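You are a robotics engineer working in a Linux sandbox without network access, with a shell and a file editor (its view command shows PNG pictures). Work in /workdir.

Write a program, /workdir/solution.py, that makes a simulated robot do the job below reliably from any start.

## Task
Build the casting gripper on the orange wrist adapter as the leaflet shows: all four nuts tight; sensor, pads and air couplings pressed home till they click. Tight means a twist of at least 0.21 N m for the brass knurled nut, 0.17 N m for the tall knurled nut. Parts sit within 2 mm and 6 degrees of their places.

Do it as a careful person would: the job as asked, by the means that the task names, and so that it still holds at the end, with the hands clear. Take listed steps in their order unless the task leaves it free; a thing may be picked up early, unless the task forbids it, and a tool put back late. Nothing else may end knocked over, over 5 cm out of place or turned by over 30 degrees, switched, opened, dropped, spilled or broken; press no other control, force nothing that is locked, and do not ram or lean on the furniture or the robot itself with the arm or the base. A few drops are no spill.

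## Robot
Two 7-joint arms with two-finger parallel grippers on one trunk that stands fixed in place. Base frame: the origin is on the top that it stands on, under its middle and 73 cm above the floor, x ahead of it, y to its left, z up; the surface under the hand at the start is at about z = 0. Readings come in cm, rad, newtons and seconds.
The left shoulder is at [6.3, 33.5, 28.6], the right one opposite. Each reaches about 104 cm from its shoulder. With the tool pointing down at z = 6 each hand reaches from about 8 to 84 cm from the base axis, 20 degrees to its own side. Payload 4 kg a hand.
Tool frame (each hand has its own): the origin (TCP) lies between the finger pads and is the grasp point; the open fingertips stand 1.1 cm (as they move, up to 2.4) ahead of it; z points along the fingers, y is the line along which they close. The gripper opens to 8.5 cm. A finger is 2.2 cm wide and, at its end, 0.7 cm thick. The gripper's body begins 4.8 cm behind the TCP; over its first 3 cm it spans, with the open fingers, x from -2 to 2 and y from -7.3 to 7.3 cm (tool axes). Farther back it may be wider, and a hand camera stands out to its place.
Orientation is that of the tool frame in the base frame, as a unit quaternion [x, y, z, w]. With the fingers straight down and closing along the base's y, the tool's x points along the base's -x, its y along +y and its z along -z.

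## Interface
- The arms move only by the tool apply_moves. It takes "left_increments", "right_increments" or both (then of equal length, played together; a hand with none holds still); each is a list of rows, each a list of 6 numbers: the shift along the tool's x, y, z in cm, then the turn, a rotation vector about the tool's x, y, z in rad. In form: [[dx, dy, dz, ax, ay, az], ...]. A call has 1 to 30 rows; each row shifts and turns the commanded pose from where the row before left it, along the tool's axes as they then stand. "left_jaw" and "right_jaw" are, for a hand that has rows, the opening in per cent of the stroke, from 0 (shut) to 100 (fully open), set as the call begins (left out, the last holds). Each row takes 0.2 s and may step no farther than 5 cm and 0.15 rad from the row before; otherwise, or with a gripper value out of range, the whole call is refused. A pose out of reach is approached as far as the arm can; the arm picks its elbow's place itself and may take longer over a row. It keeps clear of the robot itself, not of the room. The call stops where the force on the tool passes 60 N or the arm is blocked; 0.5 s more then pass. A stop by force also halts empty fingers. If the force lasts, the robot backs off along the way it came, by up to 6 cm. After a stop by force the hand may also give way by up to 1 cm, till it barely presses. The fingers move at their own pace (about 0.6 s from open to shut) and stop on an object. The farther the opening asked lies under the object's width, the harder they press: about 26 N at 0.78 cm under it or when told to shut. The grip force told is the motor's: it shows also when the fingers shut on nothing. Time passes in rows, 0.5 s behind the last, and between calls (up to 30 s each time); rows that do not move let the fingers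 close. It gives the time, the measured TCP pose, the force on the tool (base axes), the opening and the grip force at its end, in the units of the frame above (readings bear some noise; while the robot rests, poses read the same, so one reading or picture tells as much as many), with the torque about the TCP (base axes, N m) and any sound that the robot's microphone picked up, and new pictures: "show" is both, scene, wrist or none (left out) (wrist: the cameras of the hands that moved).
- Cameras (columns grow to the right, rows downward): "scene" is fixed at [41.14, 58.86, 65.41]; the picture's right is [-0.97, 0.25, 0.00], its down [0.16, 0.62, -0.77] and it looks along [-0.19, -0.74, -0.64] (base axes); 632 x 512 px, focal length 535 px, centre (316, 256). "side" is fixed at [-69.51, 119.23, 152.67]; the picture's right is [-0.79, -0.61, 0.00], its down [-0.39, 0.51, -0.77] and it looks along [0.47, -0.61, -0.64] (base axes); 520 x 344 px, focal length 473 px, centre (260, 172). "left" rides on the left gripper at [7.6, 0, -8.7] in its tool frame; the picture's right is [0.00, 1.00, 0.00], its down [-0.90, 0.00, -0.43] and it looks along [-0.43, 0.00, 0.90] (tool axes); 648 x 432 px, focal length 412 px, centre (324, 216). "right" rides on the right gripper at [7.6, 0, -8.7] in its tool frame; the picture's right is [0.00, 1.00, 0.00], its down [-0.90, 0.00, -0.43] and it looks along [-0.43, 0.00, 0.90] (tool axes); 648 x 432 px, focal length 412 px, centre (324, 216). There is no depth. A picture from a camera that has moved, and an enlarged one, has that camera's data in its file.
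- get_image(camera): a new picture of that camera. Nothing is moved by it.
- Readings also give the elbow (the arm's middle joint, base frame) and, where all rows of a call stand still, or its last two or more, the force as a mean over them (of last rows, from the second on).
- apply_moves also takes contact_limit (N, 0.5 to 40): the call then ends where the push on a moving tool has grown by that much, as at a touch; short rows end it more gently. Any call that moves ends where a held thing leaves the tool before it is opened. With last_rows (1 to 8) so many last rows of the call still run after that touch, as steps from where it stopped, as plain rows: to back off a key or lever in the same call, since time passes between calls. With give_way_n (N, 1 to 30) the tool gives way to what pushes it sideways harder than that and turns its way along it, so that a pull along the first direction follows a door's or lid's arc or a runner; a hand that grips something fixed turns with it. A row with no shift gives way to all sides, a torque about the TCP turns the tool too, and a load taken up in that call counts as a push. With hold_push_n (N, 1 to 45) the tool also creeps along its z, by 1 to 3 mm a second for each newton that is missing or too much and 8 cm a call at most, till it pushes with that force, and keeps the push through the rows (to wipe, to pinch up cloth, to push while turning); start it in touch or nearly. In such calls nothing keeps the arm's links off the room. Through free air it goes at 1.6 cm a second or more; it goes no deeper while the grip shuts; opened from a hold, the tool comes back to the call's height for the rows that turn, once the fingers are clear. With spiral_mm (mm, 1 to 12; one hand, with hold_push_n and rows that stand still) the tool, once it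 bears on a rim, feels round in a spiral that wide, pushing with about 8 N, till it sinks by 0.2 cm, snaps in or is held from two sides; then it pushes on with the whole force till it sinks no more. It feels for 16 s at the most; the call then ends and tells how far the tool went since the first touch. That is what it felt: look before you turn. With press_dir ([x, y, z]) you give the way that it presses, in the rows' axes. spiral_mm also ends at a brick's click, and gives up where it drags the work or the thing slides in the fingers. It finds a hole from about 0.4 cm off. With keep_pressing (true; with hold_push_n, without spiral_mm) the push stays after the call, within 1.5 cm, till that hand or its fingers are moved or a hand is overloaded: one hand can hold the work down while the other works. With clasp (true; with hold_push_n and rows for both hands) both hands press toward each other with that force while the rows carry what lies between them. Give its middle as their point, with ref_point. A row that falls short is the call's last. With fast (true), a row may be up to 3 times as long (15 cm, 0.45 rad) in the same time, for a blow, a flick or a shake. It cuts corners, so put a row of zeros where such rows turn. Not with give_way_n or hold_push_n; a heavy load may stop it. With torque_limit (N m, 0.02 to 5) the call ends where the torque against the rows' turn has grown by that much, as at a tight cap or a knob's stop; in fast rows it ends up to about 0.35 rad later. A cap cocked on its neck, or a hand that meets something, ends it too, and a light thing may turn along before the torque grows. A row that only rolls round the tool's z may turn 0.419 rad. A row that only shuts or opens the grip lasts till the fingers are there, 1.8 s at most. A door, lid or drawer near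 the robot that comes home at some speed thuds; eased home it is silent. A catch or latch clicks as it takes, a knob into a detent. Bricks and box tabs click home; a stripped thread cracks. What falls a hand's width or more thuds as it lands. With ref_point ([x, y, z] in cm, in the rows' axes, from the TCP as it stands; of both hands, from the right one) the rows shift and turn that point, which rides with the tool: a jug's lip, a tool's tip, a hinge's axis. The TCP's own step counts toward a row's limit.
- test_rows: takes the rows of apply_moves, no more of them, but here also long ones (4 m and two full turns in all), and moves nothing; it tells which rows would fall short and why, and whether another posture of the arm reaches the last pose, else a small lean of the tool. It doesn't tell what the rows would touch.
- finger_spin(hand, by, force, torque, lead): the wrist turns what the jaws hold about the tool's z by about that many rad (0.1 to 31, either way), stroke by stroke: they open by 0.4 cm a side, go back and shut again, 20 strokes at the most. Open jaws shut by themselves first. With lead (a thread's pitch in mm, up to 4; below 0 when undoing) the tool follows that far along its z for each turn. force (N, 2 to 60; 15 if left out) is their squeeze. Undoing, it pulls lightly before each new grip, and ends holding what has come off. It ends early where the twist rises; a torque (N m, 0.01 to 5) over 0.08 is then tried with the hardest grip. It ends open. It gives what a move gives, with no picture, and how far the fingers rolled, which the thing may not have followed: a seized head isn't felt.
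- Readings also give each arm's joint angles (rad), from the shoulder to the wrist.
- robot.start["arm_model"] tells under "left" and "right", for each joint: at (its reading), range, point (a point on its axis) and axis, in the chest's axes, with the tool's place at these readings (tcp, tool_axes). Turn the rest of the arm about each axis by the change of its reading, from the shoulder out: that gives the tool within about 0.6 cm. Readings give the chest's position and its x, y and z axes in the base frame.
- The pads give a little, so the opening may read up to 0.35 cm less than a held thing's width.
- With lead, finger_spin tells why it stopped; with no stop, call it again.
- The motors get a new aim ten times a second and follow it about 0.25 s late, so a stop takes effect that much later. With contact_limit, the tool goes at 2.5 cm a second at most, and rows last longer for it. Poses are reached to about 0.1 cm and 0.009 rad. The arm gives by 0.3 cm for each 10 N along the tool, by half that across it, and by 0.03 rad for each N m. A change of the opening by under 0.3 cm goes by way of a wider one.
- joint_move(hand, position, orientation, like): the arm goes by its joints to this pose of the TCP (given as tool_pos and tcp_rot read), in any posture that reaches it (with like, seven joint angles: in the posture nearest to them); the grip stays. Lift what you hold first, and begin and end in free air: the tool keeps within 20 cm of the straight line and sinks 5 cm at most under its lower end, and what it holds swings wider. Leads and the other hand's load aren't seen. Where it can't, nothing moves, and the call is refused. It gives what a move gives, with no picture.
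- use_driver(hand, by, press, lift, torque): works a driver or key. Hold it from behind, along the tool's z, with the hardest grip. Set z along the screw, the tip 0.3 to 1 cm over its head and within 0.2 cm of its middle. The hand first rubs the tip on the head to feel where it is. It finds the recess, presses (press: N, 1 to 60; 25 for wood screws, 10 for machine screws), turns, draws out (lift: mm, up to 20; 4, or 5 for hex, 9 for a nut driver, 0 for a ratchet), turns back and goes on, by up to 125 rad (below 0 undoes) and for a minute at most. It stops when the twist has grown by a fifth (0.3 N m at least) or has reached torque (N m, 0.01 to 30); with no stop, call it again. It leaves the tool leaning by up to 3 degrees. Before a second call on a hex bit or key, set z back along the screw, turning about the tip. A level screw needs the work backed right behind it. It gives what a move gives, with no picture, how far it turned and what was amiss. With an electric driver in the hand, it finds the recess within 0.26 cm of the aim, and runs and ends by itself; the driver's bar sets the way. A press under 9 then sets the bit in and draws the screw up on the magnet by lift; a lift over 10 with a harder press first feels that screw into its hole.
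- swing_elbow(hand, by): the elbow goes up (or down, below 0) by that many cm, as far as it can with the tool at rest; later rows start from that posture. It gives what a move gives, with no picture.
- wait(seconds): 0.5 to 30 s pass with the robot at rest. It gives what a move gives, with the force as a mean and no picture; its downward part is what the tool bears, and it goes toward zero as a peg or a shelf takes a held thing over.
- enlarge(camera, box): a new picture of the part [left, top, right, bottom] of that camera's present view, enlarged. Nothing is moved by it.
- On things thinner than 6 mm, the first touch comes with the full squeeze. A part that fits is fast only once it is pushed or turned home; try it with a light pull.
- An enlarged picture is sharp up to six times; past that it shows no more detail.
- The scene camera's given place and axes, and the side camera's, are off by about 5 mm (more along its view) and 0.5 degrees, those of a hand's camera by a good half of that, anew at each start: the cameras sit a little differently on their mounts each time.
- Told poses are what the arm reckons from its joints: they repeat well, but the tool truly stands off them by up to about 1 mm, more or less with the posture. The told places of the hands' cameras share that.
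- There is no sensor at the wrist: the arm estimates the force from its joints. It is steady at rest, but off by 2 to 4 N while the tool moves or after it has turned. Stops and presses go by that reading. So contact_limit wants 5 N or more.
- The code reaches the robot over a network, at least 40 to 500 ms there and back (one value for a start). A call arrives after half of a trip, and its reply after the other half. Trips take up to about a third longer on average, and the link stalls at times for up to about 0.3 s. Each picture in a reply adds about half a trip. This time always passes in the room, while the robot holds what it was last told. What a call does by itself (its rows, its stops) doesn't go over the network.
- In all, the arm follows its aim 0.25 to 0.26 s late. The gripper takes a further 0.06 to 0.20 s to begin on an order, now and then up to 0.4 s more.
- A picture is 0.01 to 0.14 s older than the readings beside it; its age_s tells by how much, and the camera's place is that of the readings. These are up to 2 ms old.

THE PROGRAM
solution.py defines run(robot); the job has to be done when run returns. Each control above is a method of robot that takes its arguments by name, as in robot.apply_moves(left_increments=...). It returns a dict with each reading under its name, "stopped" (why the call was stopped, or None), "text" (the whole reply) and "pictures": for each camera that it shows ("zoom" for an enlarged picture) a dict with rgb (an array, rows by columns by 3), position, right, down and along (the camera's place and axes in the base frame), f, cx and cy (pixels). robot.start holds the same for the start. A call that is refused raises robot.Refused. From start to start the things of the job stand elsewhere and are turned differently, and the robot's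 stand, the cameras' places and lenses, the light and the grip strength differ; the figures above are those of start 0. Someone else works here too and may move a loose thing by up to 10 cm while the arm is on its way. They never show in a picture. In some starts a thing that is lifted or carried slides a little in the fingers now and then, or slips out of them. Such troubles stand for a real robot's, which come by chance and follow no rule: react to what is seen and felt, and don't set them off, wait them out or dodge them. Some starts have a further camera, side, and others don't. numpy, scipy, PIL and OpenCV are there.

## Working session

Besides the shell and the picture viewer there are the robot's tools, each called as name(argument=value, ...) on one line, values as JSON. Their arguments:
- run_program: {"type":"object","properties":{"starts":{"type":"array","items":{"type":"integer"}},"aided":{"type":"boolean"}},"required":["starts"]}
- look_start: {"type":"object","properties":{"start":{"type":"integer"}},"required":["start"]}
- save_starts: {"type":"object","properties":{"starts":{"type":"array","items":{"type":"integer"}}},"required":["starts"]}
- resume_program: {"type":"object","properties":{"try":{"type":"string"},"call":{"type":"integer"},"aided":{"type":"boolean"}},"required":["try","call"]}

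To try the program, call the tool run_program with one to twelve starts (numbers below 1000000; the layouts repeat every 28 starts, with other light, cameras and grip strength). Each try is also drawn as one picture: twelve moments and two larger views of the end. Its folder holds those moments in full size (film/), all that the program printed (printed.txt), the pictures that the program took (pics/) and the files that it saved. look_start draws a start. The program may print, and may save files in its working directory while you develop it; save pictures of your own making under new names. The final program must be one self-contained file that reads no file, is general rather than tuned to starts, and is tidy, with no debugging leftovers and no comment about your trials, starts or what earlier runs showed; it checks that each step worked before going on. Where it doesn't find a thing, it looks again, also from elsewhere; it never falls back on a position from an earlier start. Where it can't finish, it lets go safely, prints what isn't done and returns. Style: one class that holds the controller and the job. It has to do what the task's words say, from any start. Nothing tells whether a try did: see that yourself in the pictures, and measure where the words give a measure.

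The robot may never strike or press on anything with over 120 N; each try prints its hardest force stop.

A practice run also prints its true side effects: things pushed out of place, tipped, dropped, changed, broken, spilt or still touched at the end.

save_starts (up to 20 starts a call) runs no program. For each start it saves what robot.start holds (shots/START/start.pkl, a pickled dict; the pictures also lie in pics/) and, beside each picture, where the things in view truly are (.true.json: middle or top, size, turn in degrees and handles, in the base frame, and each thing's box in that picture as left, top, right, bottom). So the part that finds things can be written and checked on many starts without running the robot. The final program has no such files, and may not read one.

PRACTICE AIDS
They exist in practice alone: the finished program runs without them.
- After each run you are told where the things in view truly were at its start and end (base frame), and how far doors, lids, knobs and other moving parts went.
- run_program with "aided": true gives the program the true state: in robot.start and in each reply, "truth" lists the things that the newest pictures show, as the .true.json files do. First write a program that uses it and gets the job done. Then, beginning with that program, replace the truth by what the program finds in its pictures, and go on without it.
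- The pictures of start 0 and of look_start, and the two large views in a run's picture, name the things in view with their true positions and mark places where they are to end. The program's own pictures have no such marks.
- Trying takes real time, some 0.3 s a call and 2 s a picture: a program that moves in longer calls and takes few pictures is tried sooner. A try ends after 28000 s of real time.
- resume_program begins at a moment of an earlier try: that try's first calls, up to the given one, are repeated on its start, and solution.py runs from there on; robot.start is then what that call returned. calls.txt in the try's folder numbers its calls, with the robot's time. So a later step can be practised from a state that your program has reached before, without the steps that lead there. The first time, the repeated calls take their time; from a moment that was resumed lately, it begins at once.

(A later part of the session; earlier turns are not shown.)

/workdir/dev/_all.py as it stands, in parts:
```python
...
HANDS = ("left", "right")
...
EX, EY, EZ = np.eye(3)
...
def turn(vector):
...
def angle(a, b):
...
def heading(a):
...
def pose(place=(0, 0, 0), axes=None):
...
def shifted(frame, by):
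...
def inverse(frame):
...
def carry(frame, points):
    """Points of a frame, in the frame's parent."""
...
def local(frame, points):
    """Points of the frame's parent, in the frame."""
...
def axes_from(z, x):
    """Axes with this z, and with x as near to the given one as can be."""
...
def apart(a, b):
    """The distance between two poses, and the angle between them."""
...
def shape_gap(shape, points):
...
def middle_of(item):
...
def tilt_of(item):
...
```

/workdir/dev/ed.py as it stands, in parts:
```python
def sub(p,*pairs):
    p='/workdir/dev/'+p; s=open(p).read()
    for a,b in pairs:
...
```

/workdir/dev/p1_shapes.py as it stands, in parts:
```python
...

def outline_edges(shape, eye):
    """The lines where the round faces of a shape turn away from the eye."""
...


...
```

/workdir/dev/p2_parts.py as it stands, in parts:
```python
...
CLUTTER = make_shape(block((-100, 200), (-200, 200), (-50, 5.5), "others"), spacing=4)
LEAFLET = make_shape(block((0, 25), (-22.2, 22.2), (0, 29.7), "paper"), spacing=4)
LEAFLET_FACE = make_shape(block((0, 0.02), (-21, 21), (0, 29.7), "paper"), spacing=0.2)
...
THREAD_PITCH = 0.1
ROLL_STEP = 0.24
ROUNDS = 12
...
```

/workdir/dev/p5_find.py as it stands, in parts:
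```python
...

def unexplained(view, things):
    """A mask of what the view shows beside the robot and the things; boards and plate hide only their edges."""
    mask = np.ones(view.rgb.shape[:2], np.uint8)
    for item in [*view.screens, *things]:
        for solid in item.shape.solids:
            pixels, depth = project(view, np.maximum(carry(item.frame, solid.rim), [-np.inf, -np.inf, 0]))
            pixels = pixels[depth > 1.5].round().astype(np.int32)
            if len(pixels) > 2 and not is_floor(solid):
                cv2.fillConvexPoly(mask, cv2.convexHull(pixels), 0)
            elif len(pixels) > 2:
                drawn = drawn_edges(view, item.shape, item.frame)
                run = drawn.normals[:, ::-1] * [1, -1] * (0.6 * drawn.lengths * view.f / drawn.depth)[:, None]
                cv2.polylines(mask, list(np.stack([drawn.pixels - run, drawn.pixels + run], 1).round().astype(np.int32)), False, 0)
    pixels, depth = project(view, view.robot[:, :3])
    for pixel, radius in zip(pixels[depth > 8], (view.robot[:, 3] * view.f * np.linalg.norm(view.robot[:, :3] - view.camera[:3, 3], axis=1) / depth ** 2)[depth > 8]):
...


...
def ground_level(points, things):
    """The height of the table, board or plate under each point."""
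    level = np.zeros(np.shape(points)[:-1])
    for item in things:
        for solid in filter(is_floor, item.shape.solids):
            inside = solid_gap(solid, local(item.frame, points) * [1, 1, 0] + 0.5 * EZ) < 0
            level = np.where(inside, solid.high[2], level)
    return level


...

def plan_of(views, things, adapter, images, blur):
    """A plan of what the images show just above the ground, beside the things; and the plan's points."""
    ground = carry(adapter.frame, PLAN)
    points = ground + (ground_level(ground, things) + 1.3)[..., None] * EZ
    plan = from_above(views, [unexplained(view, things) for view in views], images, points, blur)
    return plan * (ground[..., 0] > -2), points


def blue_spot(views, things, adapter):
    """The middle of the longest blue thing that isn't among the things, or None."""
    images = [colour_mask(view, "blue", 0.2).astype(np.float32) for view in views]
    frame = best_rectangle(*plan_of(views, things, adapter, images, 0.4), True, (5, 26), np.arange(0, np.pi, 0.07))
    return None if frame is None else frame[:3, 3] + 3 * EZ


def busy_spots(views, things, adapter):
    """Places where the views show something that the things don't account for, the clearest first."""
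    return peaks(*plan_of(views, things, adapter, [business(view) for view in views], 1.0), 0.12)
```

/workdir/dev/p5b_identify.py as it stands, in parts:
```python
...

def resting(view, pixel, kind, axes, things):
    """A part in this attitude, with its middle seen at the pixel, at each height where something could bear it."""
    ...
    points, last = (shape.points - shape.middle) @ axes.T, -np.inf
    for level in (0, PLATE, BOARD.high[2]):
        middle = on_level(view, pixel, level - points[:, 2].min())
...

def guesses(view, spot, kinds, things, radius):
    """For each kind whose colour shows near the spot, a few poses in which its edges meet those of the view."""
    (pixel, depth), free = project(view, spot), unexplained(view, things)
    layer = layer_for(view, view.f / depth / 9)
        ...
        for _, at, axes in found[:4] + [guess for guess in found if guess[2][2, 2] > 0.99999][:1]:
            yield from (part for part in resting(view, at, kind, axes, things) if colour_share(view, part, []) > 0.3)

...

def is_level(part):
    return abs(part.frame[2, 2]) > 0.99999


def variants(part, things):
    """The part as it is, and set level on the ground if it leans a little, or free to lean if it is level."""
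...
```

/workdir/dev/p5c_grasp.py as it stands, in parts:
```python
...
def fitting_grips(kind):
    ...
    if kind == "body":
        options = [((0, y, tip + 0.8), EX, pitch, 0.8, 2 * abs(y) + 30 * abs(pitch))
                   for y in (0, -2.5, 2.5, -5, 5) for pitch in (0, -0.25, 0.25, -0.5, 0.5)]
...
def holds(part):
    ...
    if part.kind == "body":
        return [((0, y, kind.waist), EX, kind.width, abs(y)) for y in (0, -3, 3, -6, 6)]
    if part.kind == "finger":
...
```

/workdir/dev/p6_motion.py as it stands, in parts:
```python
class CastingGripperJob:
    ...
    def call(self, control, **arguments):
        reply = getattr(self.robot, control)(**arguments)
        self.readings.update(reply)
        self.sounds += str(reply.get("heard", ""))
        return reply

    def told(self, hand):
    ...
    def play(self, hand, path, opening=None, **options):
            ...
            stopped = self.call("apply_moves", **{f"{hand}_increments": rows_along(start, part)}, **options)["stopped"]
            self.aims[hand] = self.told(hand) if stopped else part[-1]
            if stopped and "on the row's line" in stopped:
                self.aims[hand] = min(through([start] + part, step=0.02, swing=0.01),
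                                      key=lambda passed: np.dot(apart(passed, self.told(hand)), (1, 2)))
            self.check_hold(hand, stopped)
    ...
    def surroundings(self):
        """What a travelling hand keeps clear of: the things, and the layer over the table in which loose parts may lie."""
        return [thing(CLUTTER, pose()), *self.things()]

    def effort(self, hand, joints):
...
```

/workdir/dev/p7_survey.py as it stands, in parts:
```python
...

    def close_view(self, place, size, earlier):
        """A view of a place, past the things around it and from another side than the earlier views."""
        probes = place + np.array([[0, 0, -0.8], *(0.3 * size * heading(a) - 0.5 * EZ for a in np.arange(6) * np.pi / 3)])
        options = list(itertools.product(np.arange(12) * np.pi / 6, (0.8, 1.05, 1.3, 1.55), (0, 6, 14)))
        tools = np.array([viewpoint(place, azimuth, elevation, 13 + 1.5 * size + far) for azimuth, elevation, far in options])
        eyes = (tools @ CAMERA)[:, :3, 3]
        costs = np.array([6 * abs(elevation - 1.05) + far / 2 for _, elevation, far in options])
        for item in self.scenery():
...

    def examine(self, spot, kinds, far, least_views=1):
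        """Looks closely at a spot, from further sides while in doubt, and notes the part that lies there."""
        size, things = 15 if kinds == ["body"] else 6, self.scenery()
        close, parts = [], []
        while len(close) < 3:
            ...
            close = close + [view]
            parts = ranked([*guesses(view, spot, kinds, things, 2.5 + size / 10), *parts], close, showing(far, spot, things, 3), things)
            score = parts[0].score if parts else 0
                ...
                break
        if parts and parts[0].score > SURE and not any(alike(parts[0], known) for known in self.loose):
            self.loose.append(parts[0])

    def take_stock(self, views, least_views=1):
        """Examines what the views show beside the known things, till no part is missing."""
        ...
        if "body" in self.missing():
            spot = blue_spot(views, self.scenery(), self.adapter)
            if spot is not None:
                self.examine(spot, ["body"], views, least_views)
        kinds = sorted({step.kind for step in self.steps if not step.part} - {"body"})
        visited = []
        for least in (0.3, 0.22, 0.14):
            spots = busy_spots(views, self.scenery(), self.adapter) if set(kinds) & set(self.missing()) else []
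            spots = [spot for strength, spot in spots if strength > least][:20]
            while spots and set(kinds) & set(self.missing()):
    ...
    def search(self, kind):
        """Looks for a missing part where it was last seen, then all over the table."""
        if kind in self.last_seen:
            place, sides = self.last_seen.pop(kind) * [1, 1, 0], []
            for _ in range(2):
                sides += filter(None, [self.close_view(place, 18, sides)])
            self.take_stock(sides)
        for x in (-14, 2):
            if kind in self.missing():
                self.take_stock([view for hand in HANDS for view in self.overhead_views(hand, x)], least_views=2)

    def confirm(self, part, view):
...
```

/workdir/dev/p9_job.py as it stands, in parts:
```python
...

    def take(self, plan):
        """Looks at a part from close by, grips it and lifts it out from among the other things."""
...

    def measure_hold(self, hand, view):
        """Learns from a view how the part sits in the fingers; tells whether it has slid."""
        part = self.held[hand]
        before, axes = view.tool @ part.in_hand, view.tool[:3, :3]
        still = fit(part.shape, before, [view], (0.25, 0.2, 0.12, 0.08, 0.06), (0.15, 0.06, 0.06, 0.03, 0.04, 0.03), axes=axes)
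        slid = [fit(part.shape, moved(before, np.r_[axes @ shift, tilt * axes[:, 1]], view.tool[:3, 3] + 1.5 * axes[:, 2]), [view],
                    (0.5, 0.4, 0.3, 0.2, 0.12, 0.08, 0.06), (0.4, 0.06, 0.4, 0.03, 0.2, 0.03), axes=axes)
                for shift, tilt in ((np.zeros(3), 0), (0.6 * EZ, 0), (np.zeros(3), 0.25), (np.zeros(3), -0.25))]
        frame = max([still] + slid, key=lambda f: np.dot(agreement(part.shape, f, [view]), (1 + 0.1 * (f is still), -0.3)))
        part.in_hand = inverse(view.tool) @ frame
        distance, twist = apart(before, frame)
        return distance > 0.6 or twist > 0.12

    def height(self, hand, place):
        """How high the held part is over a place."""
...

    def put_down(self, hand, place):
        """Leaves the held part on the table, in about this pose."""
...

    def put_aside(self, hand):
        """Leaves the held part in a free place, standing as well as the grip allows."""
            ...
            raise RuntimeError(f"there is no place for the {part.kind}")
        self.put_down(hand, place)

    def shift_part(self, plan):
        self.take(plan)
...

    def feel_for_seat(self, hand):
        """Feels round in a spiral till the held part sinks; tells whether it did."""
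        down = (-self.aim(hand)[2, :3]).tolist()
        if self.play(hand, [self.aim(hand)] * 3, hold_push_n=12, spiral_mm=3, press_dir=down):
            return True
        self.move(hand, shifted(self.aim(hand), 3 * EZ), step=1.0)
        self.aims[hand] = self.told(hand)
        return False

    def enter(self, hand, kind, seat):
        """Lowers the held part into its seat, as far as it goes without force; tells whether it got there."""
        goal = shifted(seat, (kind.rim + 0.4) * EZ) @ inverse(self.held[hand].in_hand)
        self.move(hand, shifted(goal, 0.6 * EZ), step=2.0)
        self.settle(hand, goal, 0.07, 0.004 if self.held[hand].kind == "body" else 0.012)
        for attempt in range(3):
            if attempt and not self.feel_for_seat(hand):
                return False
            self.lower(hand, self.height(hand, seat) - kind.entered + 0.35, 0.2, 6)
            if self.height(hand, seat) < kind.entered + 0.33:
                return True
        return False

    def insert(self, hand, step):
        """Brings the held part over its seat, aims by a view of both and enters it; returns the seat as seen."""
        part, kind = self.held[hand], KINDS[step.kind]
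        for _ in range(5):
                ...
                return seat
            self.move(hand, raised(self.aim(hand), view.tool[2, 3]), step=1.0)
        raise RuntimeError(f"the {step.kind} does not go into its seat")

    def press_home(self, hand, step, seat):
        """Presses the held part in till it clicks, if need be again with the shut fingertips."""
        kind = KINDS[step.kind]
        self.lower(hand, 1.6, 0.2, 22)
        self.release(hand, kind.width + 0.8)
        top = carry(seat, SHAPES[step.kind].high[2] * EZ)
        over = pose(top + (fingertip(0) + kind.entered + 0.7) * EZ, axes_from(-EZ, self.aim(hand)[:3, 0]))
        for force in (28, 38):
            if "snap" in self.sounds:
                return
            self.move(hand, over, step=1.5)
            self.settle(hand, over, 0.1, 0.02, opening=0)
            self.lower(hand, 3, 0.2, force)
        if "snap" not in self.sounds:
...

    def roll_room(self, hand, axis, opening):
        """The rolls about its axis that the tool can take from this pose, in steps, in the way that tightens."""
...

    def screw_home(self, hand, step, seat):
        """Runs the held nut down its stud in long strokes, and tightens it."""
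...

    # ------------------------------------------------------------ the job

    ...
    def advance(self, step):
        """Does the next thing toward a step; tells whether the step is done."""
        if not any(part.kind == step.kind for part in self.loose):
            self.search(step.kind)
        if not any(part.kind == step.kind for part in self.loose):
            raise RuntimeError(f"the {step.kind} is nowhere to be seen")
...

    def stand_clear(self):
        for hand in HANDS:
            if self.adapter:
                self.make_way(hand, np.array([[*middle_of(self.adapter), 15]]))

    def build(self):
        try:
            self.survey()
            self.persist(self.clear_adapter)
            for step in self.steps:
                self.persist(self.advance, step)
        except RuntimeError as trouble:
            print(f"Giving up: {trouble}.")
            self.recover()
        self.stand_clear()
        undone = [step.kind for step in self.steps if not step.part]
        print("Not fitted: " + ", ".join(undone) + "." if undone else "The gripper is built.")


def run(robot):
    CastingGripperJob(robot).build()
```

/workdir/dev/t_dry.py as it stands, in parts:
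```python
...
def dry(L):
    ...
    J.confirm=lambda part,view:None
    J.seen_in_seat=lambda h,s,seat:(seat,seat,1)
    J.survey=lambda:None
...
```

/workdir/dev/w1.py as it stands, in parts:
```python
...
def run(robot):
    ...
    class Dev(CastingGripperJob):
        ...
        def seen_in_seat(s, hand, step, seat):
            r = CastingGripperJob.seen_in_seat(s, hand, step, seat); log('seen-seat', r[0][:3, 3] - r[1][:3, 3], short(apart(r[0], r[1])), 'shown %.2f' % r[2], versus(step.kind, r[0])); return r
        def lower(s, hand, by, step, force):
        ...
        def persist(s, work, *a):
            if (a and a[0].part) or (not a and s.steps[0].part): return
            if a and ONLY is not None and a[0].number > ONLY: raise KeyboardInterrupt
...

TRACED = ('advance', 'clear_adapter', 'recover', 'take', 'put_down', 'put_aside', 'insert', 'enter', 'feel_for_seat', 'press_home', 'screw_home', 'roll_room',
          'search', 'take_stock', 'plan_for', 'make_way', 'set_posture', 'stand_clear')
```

```bash
cd /workdir/dev; cat ed.py; cat > /tmp/fix1.py <<'EOF'
import sys; sys.path.insert(0,'/workdir/dev')
from ed import sub
sub('p2_parts.py',
 ('LEAFLET = make_shape(', 'HALO = make_shape(block((-9, 5), (-15, 15), (-20, 4.5), "others"), spacing=4)\nLEAFLET = make_shape('))
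sub('p1_shapes.py',
 ('''def outline_edges(''','''def is_level(item):
    return abs(item.frame[2, 2]) > 1 - 1e-9


def outline_edges('''))
sub('p5_find.py',
 ('''def unexplained(view, things):
    """A mask of what the view shows beside the robot and the things; boards and plate hide only their edges."""''',
  '''def unexplained(view, things, on_top=False):
    """A mask of what the view shows beside the robot and the things. What a part may lie on hides only its edges."""'''),
 ('''        for solid in item.shape.solids:
            pixels, depth = project(view, np.maximum(carry(item.frame, solid.rim), [-np.inf, -np.inf, 0]))
            pixels = pixels[depth > 1.5].round().astype(np.int32)
            if len(pixels) > 2 and not is_floor(solid):
                cv2.fillConvexPoly(mask, cv2.convexHull(pixels), 0)
            elif len(pixels) > 2:
                drawn = drawn_edges(view, item.shape, item.frame)
                run = drawn.normals[:, ::-1] * [1, -1] * (0.6 * drawn.lengths * view.f / drawn.depth)[:, None]
                cv2.polylines(mask, list(np.stack([drawn.pixels - run, drawn.pixels + run], 1).round().astype(np.int32)), False, 0)
''','''        bearing = [is_floor(solid) or (on_top and solid.colour in ("orange", "blue", "metal", "black")) for solid in item.shape.solids]
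        for solid in itertools.compress(item.shape.solids, np.logical_not(bearing)):
            pixels, depth = project(view, np.maximum(carry(item.frame, solid.rim), [-np.inf, -np.inf, 0]))
            if np.sum(depth > 1.5) > 2:
                cv2.fillConvexPoly(mask, cv2.convexHull(pixels[depth > 1.5].round().astype(np.int32)), 0)
        if any(bearing):
            drawn = drawn_edges(view, item.shape, item.frame)
            run = drawn.normals[:, ::-1] * [1, -1] * (0.6 * drawn.lengths * view.f / drawn.depth)[:, None]
            cv2.polylines(mask, list(np.stack([drawn.pixels - run, drawn.pixels + run], 1).round().astype(np.int32)), False, 0)
'''),
 ('''    """The height of the table, board or plate under each point."""
    level = np.zeros(np.shape(points)[:-1])
    for item in things:
        for solid in filter(is_floor, item.shape.solids):
            inside = solid_gap(solid, local(item.frame, points) * [1, 1, 0] + 0.5 * EZ) < 0
            level = np.where(inside, solid.high[2], level)
    return level
''','''    """The height of what lies under each point: the table, a board, or the top of something that stands upright."""
    level = np.zeros(np.shape(points)[:-1])
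    for item in things:
        own = local(item.frame, points)
        if is_level(item) and item.frame[2, 2] > 0 and np.linalg.norm((own - item.shape.middle)[..., :2], axis=-1).min() < item.shape.radius:
            for solid in item.shape.solids:
                over = solid_gap(solid, own * [1, 1, 0] + (solid.high[2] - 0.2) * EZ) < -0.15
                over &= is_floor(solid) | (own[..., 2] > solid.high[2] - 0.5)
                level = np.maximum(level, over * (item.frame[2, 3] + solid.high[2]))
    return level
'''),
 ('''def plan_of(views, things, adapter, images, blur):
    """A plan of what the images show just above the ground, beside the things; and the plan's points."""
    ground = carry(adapter.frame, PLAN)
    points = ground + (ground_level(ground, things) + 1.3)[..., None] * EZ
    plan = from_above(views, [unexplained(view, things) for view in views], images, points, blur)
    return plan * (ground[..., 0] > -2), points


def blue_spot(views, things, adapter):''','''def plan_of(views, things, adapter, on_top, images, blur):
    """A plan of what the images show just above the ground beside the things, or on top of them; and the plan's points."""
    ground = carry(adapter.frame, PLAN)
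    level = ground_level(ground + 20 * on_top * EZ, things)
    points = ground + (level + 1.3)[..., None] * EZ
    plan = from_above(views, [unexplained(view, things, on_top) for view in views], images, points, blur)
    return plan * (ground[..., 0] > -2) * (level > 3 if on_top else 1), points


def blue_spot(views, things, adapter, on_top):'''),
 ('''plan_of(views, things, adapter, images, 0.4), True, (5, 26), np.arange(0, np.pi, 0.07))
    return None if frame is None else frame[:3, 3] + 3 * EZ


def busy_spots(views, things, adapter):''','''plan_of(views, things, adapter, on_top, images, 0.4), True, (5, 26), np.arange(0, np.pi, 0.07))
    return None if frame is None else frame[:3, 3] + (3 + BAR * on_top) * EZ


def busy_spots(views, things, adapter, on_top):'''),
 ('plan_of(views, things, adapter, [business','plan_of(views, things, adapter, on_top, [business'))
sub('p5b_identify.py',
 ('''def is_level(part):
    return abs(part.frame[2, 2]) > 0.99999


''',''),
 ('for level in (0, PLATE, BOARD.high[2]):','for level in (0, PLATE, BOARD.high[2], *np.arange(3.2, 11, 1.0) * on_top):'),
 ('def resting(view, pixel, kind, axes, things):','def resting(view, pixel, kind, axes, things, on_top):'),
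 ('def guesses(view, spot, kinds, things, radius):','def guesses(view, spot, kinds, things, radius, on_top):'),
 ('project(view, spot), unexplained(view, things)','project(view, spot), unexplained(view, things, on_top)'),
 ('resting(view, at, kind, axes, things)','resting(view, at, kind, axes, things, on_top)'))
sub('p5c_grasp.py',
 ('2 * abs(y) + 30 * abs(pitch))','4 * abs(y) + 30 * abs(pitch))'),
 ('kind.width, abs(y)) for y in','kind.width, 2.5 * abs(y)) for y in'))
sub('p6_motion.py',
 ('''        reply = getattr(self.robot, control)(**arguments)
''','''        try:
            reply = getattr(self.robot, control)(**arguments)
        except self.robot.Refused as refusal:
            raise RuntimeError(f"{control} was refused: {refusal}") from refusal
'''),
 ('''        """What a travelling hand keeps clear of: the things, and the layer over the table in which loose parts may lie."""
        return [thing(CLUTTER, pose()), *self.things()]
''','''        """What a travelling hand keeps clear of: the things, and the layers over them in which a stray part may lie."""
        layers = [thing(CLUTTER, pose())]
        if self.last_seen:
            layers.append(thing(HALO, shifted(self.adapter.frame, max(carry(t.frame, t.shape.high)[2] for t in self.fitted) * EZ)))
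        return layers + self.things()
'''),
 ('''            self.aims[hand] = self.told(hand)
        raise RuntimeError(f"the {hand} hand finds no way''','''            self.aims[hand] = self.told(hand)
            if np.linalg.norm(self.readings[f"{hand}_ft_force"]) > 18:
                raise RuntimeError(f"the {hand} hand met something on its way")
        raise RuntimeError(f"the {hand} hand finds no way'''))
sub('p7_survey.py',
 ('''        size, things = 15 if kinds == ["body"] else 6, self.scenery()
''','''        size, things, on_top = 15 if kinds == ["body"] else 6, self.scenery(), spot[2] > 4
'''),
 ('2.5 + size / 10), *parts]','2.5 + size / 10, on_top), *parts]'),
 ('for known in self.loose):\n            self.loose.append','for known in self.loose + self.fitted):\n            self.loose.append'),
 ('def take_stock(self, views, least_views=1):','def take_stock(self, views, least_views=1, on_top=False):'),
 ('blue_spot(views, self.scenery(), self.adapter)','blue_spot(views, self.scenery(), self.adapter, on_top)'),
 ('''        kinds = sorted({step.kind for step in self.steps if not step.part} - {"body"})
''','''        kinds = sorted(set(self.missing() if on_top else [step.kind for step in self.steps if not step.part]) - {"body"})
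'''),
 ('busy_spots(views, self.scenery(), self.adapter)','busy_spots(views, self.scenery(), self.adapter, on_top)'),
 ('if strength > least][:20]','if strength > least][:4 if on_top else 20]'),
 ('''        """Looks for a missing part where it was last seen, then all over the table."""
        if kind in self.last_seen:
            place, sides = self.last_seen.pop(kind) * [1, 1, 0], []
            for _ in range(2):
                sides += filter(None, [self.close_view(place, 18, sides)])
            self.take_stock(sides)
        for x in (-14, 2):
            if kind in self.missing():
                self.take_stock([view for hand in HANDS for view in self.overhead_views(hand, x)], least_views=2)
''','''        """Looks for a missing part where it was last seen, on the gripper if that is near, then all over the table."""
        if kind in self.last_seen and kind in self.missing():
            place = self.last_seen[kind]
            self.take_stock(self.side_views(place * [1, 1, 0], 18, 2))
            if kind in self.missing() and gap_to_things(np.array([[[*place[:2], BAR, 0]]]), [self.adapter])[0] < FAR:
                self.take_stock(self.side_views(carry(self.adapter.frame, BAR * EZ), 14, 3), 2, on_top=True)
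        for x in (-14, 2):
            if kind in self.missing():
                self.take_stock([view for hand in HANDS for view in self.overhead_views(hand, x)], 2)
        if kind not in self.missing():
            self.last_seen.pop(kind, None)
'''),
 ('''    def examine(self''','''    def side_views(self, place, size, count):
        views = []
        for _ in range(count):
            views += filter(None, [self.close_view(place, size, views)])
        return views

    def examine(self'''))
EOF
python3 /tmp/fix1.py; grep -n "busy_spots\|blue_spot\|guesses(" t_*.py v_id.py | head
```

```text
def sub(p,*pairs):
    p='/workdir/dev/'+p; s=open(p).read()
    for a,b in pairs:
        assert a in s,(p,a); s=s.replace(a,b)
    open(p,'w').write(s)
t_body.py:13:    spot=blue_spot(D.survey,things,A); S=[]
t_body.py:15:    P=ranked(list(guesses(v,spot,['body'],things,4)),[v],showing(D.survey,spot,things,3),things)
t_id.py:14:    S=busy_spots(D.survey,things,A); R=[]
t_id.py:22:        P=ranked(list(guesses(v,spot,[k for k in SHAPES if k!='body'],things,3))+(P if second else []),close,showing(D.survey,spot,things,3),things)
```

```bash
cd /workdir/dev; cat > /tmp/fix2.py <<'EOF'
import sys,re; sys.path.insert(0,'/workdir/dev')
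from ed import sub
sub('p5_find.py',('''    return plan * (ground[..., 0] > -2) * (level > 3 if on_top else 1), points''',
 '''    return plan * ((level > 3) & (shape_gap(HALO, PLAN) < 0) if on_top else ground[..., 0] > -2), points'''))
s=open('p9_job.py').read()
def swap(first,nxt,new):
    global s
    a=s.index('    def '+first+'('); b=s.index(nxt,a+10); s=s[:a]+new+s[b:]
swap('settle','    def take(','''    def settle(self, hand, goal, near, true, opening=None):
        """Brings the tool within near cm and true rad of a goal, aiming past it by what the arm falls short."""
        aim = goal
        for _ in range(4):
            if self.move(hand, aim, opening, step=0.5, contact_limit=15):
                raise RuntimeError(f"the {hand} hand met something over the gripper")
            distance, twist = apart(self.tool(hand), goal)
            if distance < near and twist < true:
                break
            aim = goal @ inverse(self.tool(hand)) @ aim

''')
swap('measure_hold','    def height(','''    def measure_hold(self, hand, view):
        """Learns from a view how the part sits in the fingers; tells whether it has slid."""
        part = self.held[hand]
        before = view.tool @ part.in_hand
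        frame, shown = held_pose(part.shape, before, view)
        if shown < 0.33:
            raise RuntimeError(f"the {part.kind} does not sit in the fingers as it should")
        part.in_hand = inverse(view.tool) @ frame
        distance, twist = apart(before, frame)
        return distance > 0.6 or twist > 0.12

''')
swap('put_down','    def put_aside(','''    def put_down(self, hand, place, measure=True):
        """Leaves the held part on the table, in about this pose."""
        part = self.held[hand]
        self.travel(hand, shifted(place, STANDOFF * EZ) @ inverse(part.in_hand))
        if measure:
            self.measure_hold(hand, self.look(hand))
        goal = place @ inverse(part.in_hand)
        self.move(hand, raised(shifted(goal, 0.8 * EZ), goal[2, 3] + 0.4 - lowest(hands_at([goal], part.grip.width))[0]),
                  step=0.5, contact_limit=12)
        for _ in range(2):
            if self.height(hand, place) > 0.25:
                self.lower(hand, self.height(hand, place) + 0.35, 0.12, 5)
        part.frame, part.views = place, []
        part.frame = list(variants(part, []))[-1].frame if 0.02 < tilt_of(part) < 0.4 else place
        self.release(hand, part.grip.width + 1.4)
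        self.loose.append(part)
        self.withdraw(hand)

''')
s=s.replace('''        self.put_down(hand, place)

    def shift_part''','''        self.put_down(hand, place, measure=False)

    def shift_part''')
swap('feel_for_seat','    def insert(','''    def feel_for_seat(self, hand):
        """Bears lightly on the held part and leads it round in a spiral; tells whether it sank."""
        middle = shifted(self.aim(hand), -0.35 * EZ)
        level = self.tool(hand)[2, 3]
        for k in range(25):
            self.move(hand, shifted(middle, 0.017 * k * heading(k * np.pi / 3)), step=0.12)
            if self.tool(hand)[2, 3] < level - 0.22:
                self.move(hand, pose([*self.tool(hand)[:2, 3], middle[2, 3]], middle[:3, :3]))
                return True
        self.move(hand, shifted(middle, 0.35 * EZ))
        return False

    def enter(self, hand, kind, seat):
        """Lowers the held part into its seat, as far as it goes without force; tells whether it got there."""
        goal = shifted(seat, (kind.rim + 0.4) * EZ) @ inverse(self.held[hand].in_hand)
        self.settle(hand, goal, 0.07, 0.004 if self.held[hand].kind == "body" else 0.012)
        for attempt, force in enumerate((6, 12, 12, 12, 16)):
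            if attempt > 1 and not self.feel_for_seat(hand):
                return False
            self.lower(hand, self.height(hand, seat) - kind.entered + 0.35, 0.2, force)
            if self.height(hand, seat) < kind.entered + 0.3:
                return True
        return False

''')
s=s.replace('''            self.move(hand, raised(self.aim(hand), view.tool[2, 3]), step=1.0)
''','''            self.move(hand, raised(self.aim(hand), view.tool[2, 3]), step=0.5)
''')
swap('press_home','    def roll_room(','''    def press_home(self, hand, step, seat):
        """Presses a part in with the shut fingertips, till it clicks."""
        kind = KINDS[step.kind]
        top = carry(seat, SHAPES[step.kind].high[2] * EZ)
        over = pose(top + (fingertip(0) + kind.entered + 0.7) * EZ, axes_from(-EZ, self.aim(hand)[:3, 0]))
        for force in (28, 38):
            if "snap" not in self.sounds:
                self.move(hand, raised(self.aim(hand), over[2, 3]), step=1.5)
                self.settle(hand, over, 0.1, 0.02, opening=0)
                self.lower(hand, 3, 0.2, force)
        return "snap" in self.sounds

''')
swap('screw_home','    # ------------------------------------------------------------ the job','''    def nut_grip(self, hand, step, seat):
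        """The pose of the tool on the knurl of a nut, upright and turned as it is now."""
        kind = KINDS[step.kind]
        return pose(seat[:3, 3] + (kind.tip + 0.15 + fingertip(kind.width)) * EZ, axes_from(-EZ, self.aim(hand)[:3, 0]))

    def run_down(self, hand, step, seat):
        """Turns a nut that stands on its stud most of the way down, in long strokes with a light grip."""
        kind, axis = KINDS[step.kind], self.nut_grip(hand, step, seat)
        loose, light = kind.width + 0.7, kind.width - 0.55
        self.move(hand, axis, step=1.0)
        first, last = self.roll_room(hand, axis, loose)
        rolled = [axis @ pose(axes=turn(ROLL_STEP * k * EZ)) for k in range(first, last + 1)]
        at, left, stops = -first, FREE_RUN, 0
        while left > 0 and stops < 3 and len(rolled) > 6:
            stroke = rolled[at:][:int(left / ROLL_STEP) + 2]
            stops += bool(self.play(hand, stroke[:1] * 2 + [shifted(tool, -0.1 * EZ) for tool in stroke], light, torque_limit=0.65))
            end = min(range(at, at + len(stroke)), key=lambda k: (apart(rolled[k], self.tool(hand))[1]))
            left -= ROLL_STEP * (end - at)
            at = 0 if left > 0 else min(end, len(rolled) // 2)
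            self.play(hand, [self.aim(hand)] * 2 + rolled[at:end + 1][::-1], loose)

    def tighten(self, hand, step, seat):
        """Turns a nut till its twist has risen well past what counts as tight; tells whether it has."""
        kind = KINDS[step.kind]
        for _ in range(4):
            self.move(hand, self.nut_grip(hand, step, seat), kind.width + 0.7, step=1.0)
            stopped = self.call("finger_spin", hand=hand, by=16, force=15, torque=1.45 * kind.twist, lead=10 * THREAD_PITCH)["stopped"]
            self.aims[hand], self.openings[hand] = self.told(hand), self.width(hand)
            if "twist" in str(stopped):
                return True
        return False

    def seen_in_seat(self, hand, step, seat):
        """The pose of a step's part as a view shows it, that of its seat, and whether the two agree."""
        shape, kind, views, starts = SHAPES[step.kind], KINDS[step.kind], [], []
        seat = min(self.seat(step) @ symmetries(step.kind), key=lambda frame: apart(frame, seat)[1])
        for view in self.seat_views(hand, thing(shape, seat)):
            view.camera = inverse(self.seen_motion(view, step, [thing(shape, seat)])) @ view.camera
            views.append(view)
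            frames = [fit(shape, shifted(seat, up * EZ), views, (0.2, 0.15, 0.1, 0.08, 0.06), (0.08, 0.08, 0.1, 0.01, 0.01, 0.02), self.fitted)
                      for up in (0, 0.3, 0.6, kind.rim)]
            scores = [agreement(shape, frame, views, 0.07, self.fitted) for frame in frames]
            best = np.argmax(np.dot(scores, (1, -0.3)))
            distance, twist = apart(frames[best], seat)
            shown = np.divide(*scores[best]) > 0.28
            if shown and distance < 0.22 and twist < 0.08:
                return seat, True
        return frames[best] if shown else None, False

    def seat_views(self, hand, part):
        """Views of a part on the gripper: from where the hand is, then from low down on further sides."""
        views = [self.look(hand)]
        yield views[0]
        for _ in range(2):
            view = self.close_view(middle_of(part), part.shape.radius + 3, views, slope=0.5)
            if view:
                views.append(view)
                yield view

    def fit_part(self, hand, step):
        """Seats the held part, makes it fast and checks by eye that it is in its place."""
        part, kind, self.sounds = self.held[hand], KINDS[step.kind], ""
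        seat = part.frame = self.insert(hand, step)
        try:
            if kind.clicks:
                self.lower(hand, 1.6, 0.2, 22)
            seat = pose([*(self.tool(hand) @ part.in_hand)[:2, 3], seat[2, 3]], seat[:3, :3])
            self.release(hand, kind.width + 0.8)
            if kind.twist:
                self.run_down(hand, step, seat)
            fast = self.tighten(hand, step, seat) if kind.twist else self.press_home(hand, step, seat) if kind.clicks else True
            self.withdraw(hand)
            part.frame, seated = self.seen_in_seat(hand, step, seat)
        except RuntimeError:
            self.lose(part)
            raise
        if fast and seated:
            step.part = part
            self.fitted.append(part)
            return
        if part.frame is None:
            part.frame = seat
            self.lose(part)
        else:
            part.views = []
            self.loose.append(part)
        raise RuntimeError(f"the {step.kind} is not fast in its place")

''')
s=s.replace('''        if not any(part.kind == step.kind for part in self.loose):
            self.search(step.kind)
''','''        for kind in list(self.last_seen):
            self.search(kind)
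        if not any(part.kind == step.kind for part in self.loose):
            self.search(step.kind)
''')
swap('stand_clear','\n\ndef run(','''    def stand_clear(self):
        """Leaves both hands empty and well away from the gripper."""
        self.recover()
        for hand in HANDS * bool(self.adapter):
            self.make_way(hand, np.array([[*middle_of(self.adapter), 15]]))
        return True

    def build(self):
        try:
            self.survey()
            self.persist(self.clear_adapter)
            for step in self.steps:
                self.persist(self.advance, step)
        except RuntimeError as trouble:
            print(f"Giving up: {trouble}.")
        try:
            self.persist(self.stand_clear)
        except RuntimeError:
            print("The hands could not be taken clear.")
        undone = [step.kind for step in self.steps if not step.part]
        print("Not fitted: " + ", ".join(undone) + "." if undone else "The gripper is built.")
''')
open('p9_job.py','w').write(s)
sub('p2_parts.py',('ROLL_STEP = 0.24','FREE_RUN = 35.0\nROLL_STEP = 0.24'))
sub('p7_survey.py',('def close_view(self, place, size, earlier):','def close_view(self, place, size, earlier, slope=1.05):'),
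 ('(0.8, 1.05, 1.3, 1.55), (0, 6, 14)','slope + np.array([-0.25, 0, 0.25, 0.5]), (0, 6, 14)'),('abs(elevation - 1.05) + far','abs(elevation - slope) + far'))
s=open('p5b_identify.py').read()
s+='''

def held_pose(shape, before, view):
    """The pose of a part between the fingers, which may have slid or swung since, and how much of it the view bears out."""
    axes, pivot = view.tool[:3, :3], carry(view.tool, 1.5 * EZ)

    def worth(frame):
        return np.dot(agreement(shape, frame, [view]), (1, -0.3))

    best = fit(shape, before, [view], (0.25, 0.2, 0.12, 0.08, 0.06), (0.08, 0.06, 0.025, 0.03, 0.04, 0.03), axes=axes)
    needed = max(1.25 * worth(best), 0) + 1
    for slides in ([(0, 0, 0), (0, 0.6, 0), (0, 0, 0.25), (0, 0, -0.25)],
                   itertools.product((-0.7, 0, 0.7), (-0.5, 0.4, 1.2), np.arange(-3, 4) * 0.3)):
        slid = max((fit(shape, moved(before, np.r_[axes @ (x, 0, z), tilt * axes[:, 1]], pivot), [view],
                        (0.5, 0.4, 0.3, 0.2, 0.12, 0.08, 0.06), (0.4, 0.06, 0.4, 0.03, 0.2, 0.03), axes=axes) for x, z, tilt in slides), key=worth)
        if worth(slid) > needed:
            best, needed = slid, worth(slid)
        shown = np.divide(*agreement(shape, best, [view]))
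        if shown > 0.42:
            break
    return best, shown
'''
open('p5b_identify.py','w').write(s)
sub('w1.py',("log('seen-seat', r[0][:3, 3] - r[1][:3, 3], short(apart(r[0], r[1])), 'shown %.2f' % r[2], versus(step.kind, r[0])); return r","log('seen-seat', r[1], *([versus(step.kind, r[0])] if r[0] is not None else [])); return r"),
 ("'press_home', 'screw_home',","'press_home', 'run_down', 'tighten',"),
 ("if (a and a[0].part) or (not a and s.steps[0].part): return","if (a and a[0].part) or (work.__name__ == 'clear_adapter' and s.steps[0].part): return"))
sub('t_dry.py',("lambda h,s,seat:(seat,seat,1)","lambda h,s,seat:(seat,True)\n    J.measure_hold=lambda h,v:False"))
EOF
python3 /tmp/fix2.py; sed -i 's/views, starts = SHAPES\[step.kind\], KINDS\[step.kind\], \[\], \[\]/views = SHAPES[step.kind], KINDS[step.kind], []/' p9_job.py; time python3 t_dry.py 11 26
```

```text
(11, 663, 247, 9, [(np.int64(-8), np.int64(18)), (np.int64(-9), np.int64(17)), (np.int64(-5), np.int64(21)), (np.int64(-2), np.int64(24))], 2)
(26, 684, 260, 11, [(np.int64(-12), np.int64(14)), (np.int64(-11), np.int64(15)), (np.int64(-2), np.int64(24)), (np.int64(-5), np.int64(21))], 2)
real	0m11.133s
user	0m18.777s
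sys	0m0.714s
```

```bash
cd /workdir/dev; cat > t_hold.py <<'EOF'
# held_pose and the seat check on saved views, against the truth
from rl import *
import glob,re
np.set_printoptions(precision=2,suppress=True,linewidth=200)
NAMES = {'ring': 'centring ring', 'body': 'gripper body', 'brass nut': 'brass knurled nut', 'sensor': 'part sensor', 'finger': 'gripper finger', 'tall nut': 'tall knurled nut', 'pad': 'nylon finger pad', 'blue coupling': 'blue air coupling', 'red coupling': 'red air coupling'}
def true(v,kind,m):
    ts=[t for t in v.truth or [] if t['name']==NAMES[kind]]
    return min(ts,key=lambda t:np.linalg.norm(t['centre']-m)) if ts else None
if __name__=='__main__':
  for run in sys.argv[1:]:
    for f in sorted(glob.glob('/workdir/runs/%s/v/*.pkl'%run)):
        d=U(open(f,'rb')).load()
        if not d['held']: continue
        v=lv(f[:-4]); h=v.held; fr,shown=held_pose(h.shape,h.frame,v); m=carry(fr,h.shape.middle); t=true(v,h.kind,m)
        if t: print(f[14:-4],h.kind,'before',(middle_of(h)-t['centre'])@v.tool[:3,:3],'after',(m-t['centre'])@v.tool[:3,:3],'tilt %.1f %.1f true %.1f shown %.2f'%(np.degrees(tilt_of(h)),np.degrees(angle(fr[:3,2],EZ)),t['tilt'],shown))
EOF
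python3 t_hold.py '013_*' | cut -c1-150
```

```text
013_start11/v/029 ring before [-0.13  0.06  0.03] after [-0.14  0.02  0.02] tilt 0.3 0.5 true 0.0 shown 0.66
013_start11/v/032 body before [ 0.04  0.   -0.08] after [ 0.02 -0.03 -0.07] tilt 0.3 1.3 true 1.0 shown 0.68
013_start11/v/033 body before [-0.78 -0.06 -2.78] after [ 0.04 -0.02 -0.01] tilt 0.4 14.1 true 13.0 shown 0.66
013_start11/v/034 body before [ 0.24  0.02 -1.25] after [ 0.09  0.01 -0.04] tilt 0.5 2.4 true 2.0 shown 0.69
013_start11/v/035 body before [ 0.08 -0.01 -0.02] after [ 0.08 -0.01 -0.01] tilt 0.4 0.4 true 2.0 shown 0.69
013_start12/v/036 blue coupling before [ 0.12 -0.1  -0.01] after [-0.19 -0.1   0.05] tilt 0.1 3.0 true 0.0 shown 0.49
013_start12/v/038 ring before [0.08 0.09 0.08] after [-0.03  0.05  0.07] tilt 0.5 0.5 true 1.0 shown 0.57
013_start12/v/041 body before [-0.2   0.06 -1.2 ] after [0.05 0.05 0.05] tilt 0.3 13.0 true 12.0 shown 0.34
013_start12/v/043 body before [-0.03 -0.01 -0.04] after [-0.05 -0.07 -0.04] tilt 0.2 0.5 true 0.0 shown 0.71
013_start12/v/046 brass nut before [0.04 0.08 0.  ] after [0.01 0.06 0.  ] tilt 0.1 1.6 true 1.0 shown 0.60
013_start12/v/049 brass nut before [ 0.12  0.09 -0.03] after [-0.16  0.06  0.17] tilt 0.1 1.8 true 0.0 shown 0.63
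013_start12/v/052 sensor before [-0.21  0.1   0.35] after [-0.22  0.07  0.23] tilt 0.1 3.5 true 3.0 shown 0.54
013_start12/v/055 finger before [ 0.16  0.06 -0.03] after [ 0.07  0.02 -0.04] tilt 0.2 0.3 true 0.0 shown 0.43
013_start12/v/067 finger before [-0.05 -0.14 -0.03] after [-0.04 -0.18 -0.03] tilt 0.2 0.3 true 0.0 shown 0.51
013_start12/v/069 finger before [ 0.02  0.08 -0.06] after [-0.02  0.04 -0.07] tilt 0.3 0.2 true 0.0 shown 0.52
013_start21/v/030 ring before [-0.06 -0.08  0.03] after [-0.07 -0.06  0.04] tilt 0.3 0.4 true 0.0 shown 0.49
013_start21/v/033 body before [-0.05  0.07 -0.03] after [-0.04  0.08 -0.05] tilt 0.2 1.1 true 0.0 shown 0.56
013_start21/v/036 brass nut before [0.11 0.02 0.04] after [-0.01  0.06  0.19] tilt 0.4 0.3 true 0.0 shown 0.75
013_start21/v/038 brass nut before [0.02 0.   0.04] after [0.01 0.02 0.04] tilt 0.2 1.0 true 1.0 shown 0.50
013_start21/v/041 brass nut before [0.05 0.12 0.09] after [0.01 0.16 0.08] tilt 0.3 0.8 true 2.0 shown 0.66
013_start21/v/043 brass nut before [-0.06 -0.02 -0.12] after [-0.14  0.01  0.1 ] tilt 0.3 5.5 true 4.0 shown 0.69
013_start21/v/046 sensor before [-0.03  0.04 -0.05] after [-0.05  0.06 -0.05] tilt 0.3 0.5 true 0.0 shown 0.48
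013_start21/v/049 finger before [ 0.07  0.06 -0.03] after [ 0.04  0.1  -0.03] tilt 0.4 0.9 true 0.0 shown 0.47
013_start21/v/050 finger before [-0.04  0.09  0.09] after [-0.09  0.09  0.08] tilt 0.3 1.2 true 1.0 shown 0.42
013_start21/v/051 finger before [-0.07  0.06  0.21] after [-0.05  0.08  0.09] tilt 0.4 1.5 true 2.0 shown 0.52
013_start21/v/054 finger before [-0.04 -0.03 -0.02] after [-0.06  0.01 -0.02] tilt 0.1 0.5 true 0.0 shown 0.50
013_start21/v/055 finger before [-0.04  0.03  2.47] after [-0.05  0.03  2.47] tilt 0.2 0.3 true 1.0 shown 0.21
013_start21/v/056 finger before [ 0.26  0.12 -6.72] after [ 2.04  0.1  -4.84] tilt 0.3 56.5 true 0.0 shown 0.50
013_start21/v/057 finger before [ 0.25  0.04 -6.71] after [ 2.03  0.03 -4.83] tilt 0.2 56.7 true 0.0 shown 0.51
013_start21/v/058 finger before [0.13 0.02 2.9 ] after [0.29 0.02 3.35] tilt 0.3 48.1 true 2.0 shown 0.50
013_start21/v/059 finger before [0.39 0.02 3.06] after [0.38 0.02 3.06] tilt 0.3 0.4 true 1.0 shown 0.21
013_start21/v/061 finger before [-0.04 -0.    0.02] after [-0.08  0.04  0.02] tilt 0.4 0.7 true 1.0 shown 0.46
013_start21/v/062 finger before [0.68 0.04 1.64] after [0.69 0.04 1.64] tilt 0.5 0.4 true 21.0 shown 0.06
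013_start21/v/063 finger before [0.69 0.07 2.02] after [0.7  0.07 2.02] tilt 0.6 0.6 true 7.0 shown 0.17
013_start21/v/064 finger before [0.73 0.06 1.99] after [0.59 0.06 2.23] tilt 0.2 45.6 true 8.0 shown 0.56
013_start21/v/065 finger before [ 0.07 -0.13 -1.92] after [-0.02 -0.13 -0.22] tilt 0.3 15.8 true 12.0 shown 0.39
013_start21/v/143 finger before [-0.07  0.09 -0.01] after [-0.07  0.11 -0.01] tilt 0.2 0.7 true 0.0 shown 0.45
013_start21/v/144 finger before [0.6  0.04 0.77] after [0.57 0.05 0.77] tilt 0.3 0.7 true 25.0 shown 0.15
013_start21/v/145 finger before [0.58 0.13 0.85] after [0.58 0.13 0.85] tilt 0.1 0.7 true 26.0 shown 0.14
013_start21/v/146 finger before [0.38 0.1  1.09] after [0.19 0.1  1.75] tilt 0.2 49.6 true 26.0 shown 0.49
013_start21/v/147 finger before [0.47 0.08 1.14] after [0.46 0.07 1.14] tilt 0.3 0.2 true 21.0 shown 0.28
013_start21/v/148 finger before [0.5  0.09 1.14] after [0.51 0.08 1.15] tilt 0.1 1.0 true 22.0 shown 0.16
013_start21/v/156 finger before [-0.1  -0.    0.02] after [-0.1   0.03  0.02] tilt 0.2 0.5 true 0.0 shown 0.48
013_start21/v/157 finger before [ 0.07  0.06 -0.18] after [-0.06  0.07  0.  ] tilt 0.3 15.2 true 16.0 shown 0.56
013_start21/v/158 finger before [0.01 0.05 0.03] after [-0.03  0.05  0.03] tilt 0.3 0.6 true 0.0 shown 0.50
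013_start21/v/161 tall nut before [0.09 0.05 0.02] after [-0.1   0.09  0.21] tilt 0.3 0.6 true 1.0 shown 0.49
013_start26/v/031 finger before [ 0.05  0.15 -0.05] after [ 0.07  0.15 -0.05] tilt 0.3 0.6 true 0.0 shown 0.54
013_start26/v/033 sensor before [-0.12 -0.08  0.05] after [-0.11 -0.1   0.05] tilt 0.2 0.3 true 0.0 shown 0.55
013_start26/v/035 ring before [-0.01  0.08 -0.03] after [-0.03  0.08 -0.03] tilt 0.3 0.1 true 0.0 shown 0.61
013_start26/v/038 body before [ 0.02  0.14 -0.02] after [ 0.    0.14 -0.02] tilt 0.1 0.7 true 0.0 shown 0.67
013_start26/v/041 brass nut before [-0.02  0.12  0.02] after [0.01 0.14 0.03] tilt 0.1 2.0 true 1.0 shown 0.67
013_start26/v/044 brass nut before [ 0.07  0.12 -0.01] after [ 0.04  0.13 -0.  ] tilt 0.0 1.6 true 2.0 shown 0.61
013_start26/v/047 sensor before [-0.05  0.13  0.06] after [-0.07  0.1   0.06] tilt 0.2 0.2 true 0.0 shown 0.46
013_start26/v/050 finger before [ 0.03  0.11 -0.1 ] after [ 0.04  0.08 -0.09] tilt 0.3 0.9 true 1.0 shown 0.51
013_start26/v/053 finger before [ 0.    0.09 -0.  ] after [-0.05  0.07 -0.01] tilt 0.1 0.3 true 0.0 shown 0.44
013_start26/v/054 finger before [ 0.89  0.1  -0.14] after [-0.01  0.1  -0.47] tilt 0.4 21.9 true 31.0 shown 0.55
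013_start26/v/055 finger before [0.71 0.08 0.16] after [-0.45  0.08  1.39] tilt 0.2 44.1 true 32.0 shown 0.50
013_start26/v/056 finger before [0.61 0.03 0.23] after [-0.52  0.03  1.48] tilt 0.3 44.1 true 31.0 shown 0.54
013_start26/v/057 finger before [-0.36  0.06 -1.54] after [-1.78  0.06  0.19] tilt 0.2 45.4 true 19.0 shown 0.68
013_start26/v/058 finger before [-0.08  0.07 -1.15] after [-0.09  0.06 -1.15] tilt 0.3 0.6 true 13.0 shown 0.32
013_start26/v/130 finger before [-0.05  0.09 -0.03] after [-0.02  0.09 -0.02] tilt 0.3 0.3 true 0.0 shown 0.40
013_start26/v/213 finger before [ 0.07 -0.14  0.06] after [ 0.1  -0.16 -0.05] tilt 7.1 5.5 true 7.0 shown 0.46
013_start26/v/215 finger before [-0.01  0.08  0.03] after [-0.02  0.1   0.03] tilt 0.3 0.6 true 0.0 shown 0.52
013_start26/v/216 finger before [0.11 0.14 0.54] after [ 0.01  0.14 -0.  ] tilt 0.3 0.7 true 2.0 shown 0.54
013_start26/v/217 finger before [0.08 0.11 0.76] after [ 0.    0.12 -0.01] tilt 0.5 11.0 true 10.0 shown 0.57
013_start26/v/218 finger before [0.05 0.08 0.75] after [-0.34  0.08  0.85] tilt 0.2 31.9 true 9.0 shown 0.50
013_start26/v/219 finger before [-0.53  0.11 -0.57] after [-0.91  0.11 -0.35] tilt 0.1 46.7 true 1.0 shown 0.59
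013_start26/v/220 finger before [-0.49  0.08 -0.25] after [-0.98  0.08 -0.32] tilt 0.2 32.5 true 15.0 shown 0.64
013_start26/v/232 finger before [ 0.06  0.05 -0.15] after [ 0.03  0.05 -0.07] tilt 0.0 2.4 true 3.0 shown 0.56
```

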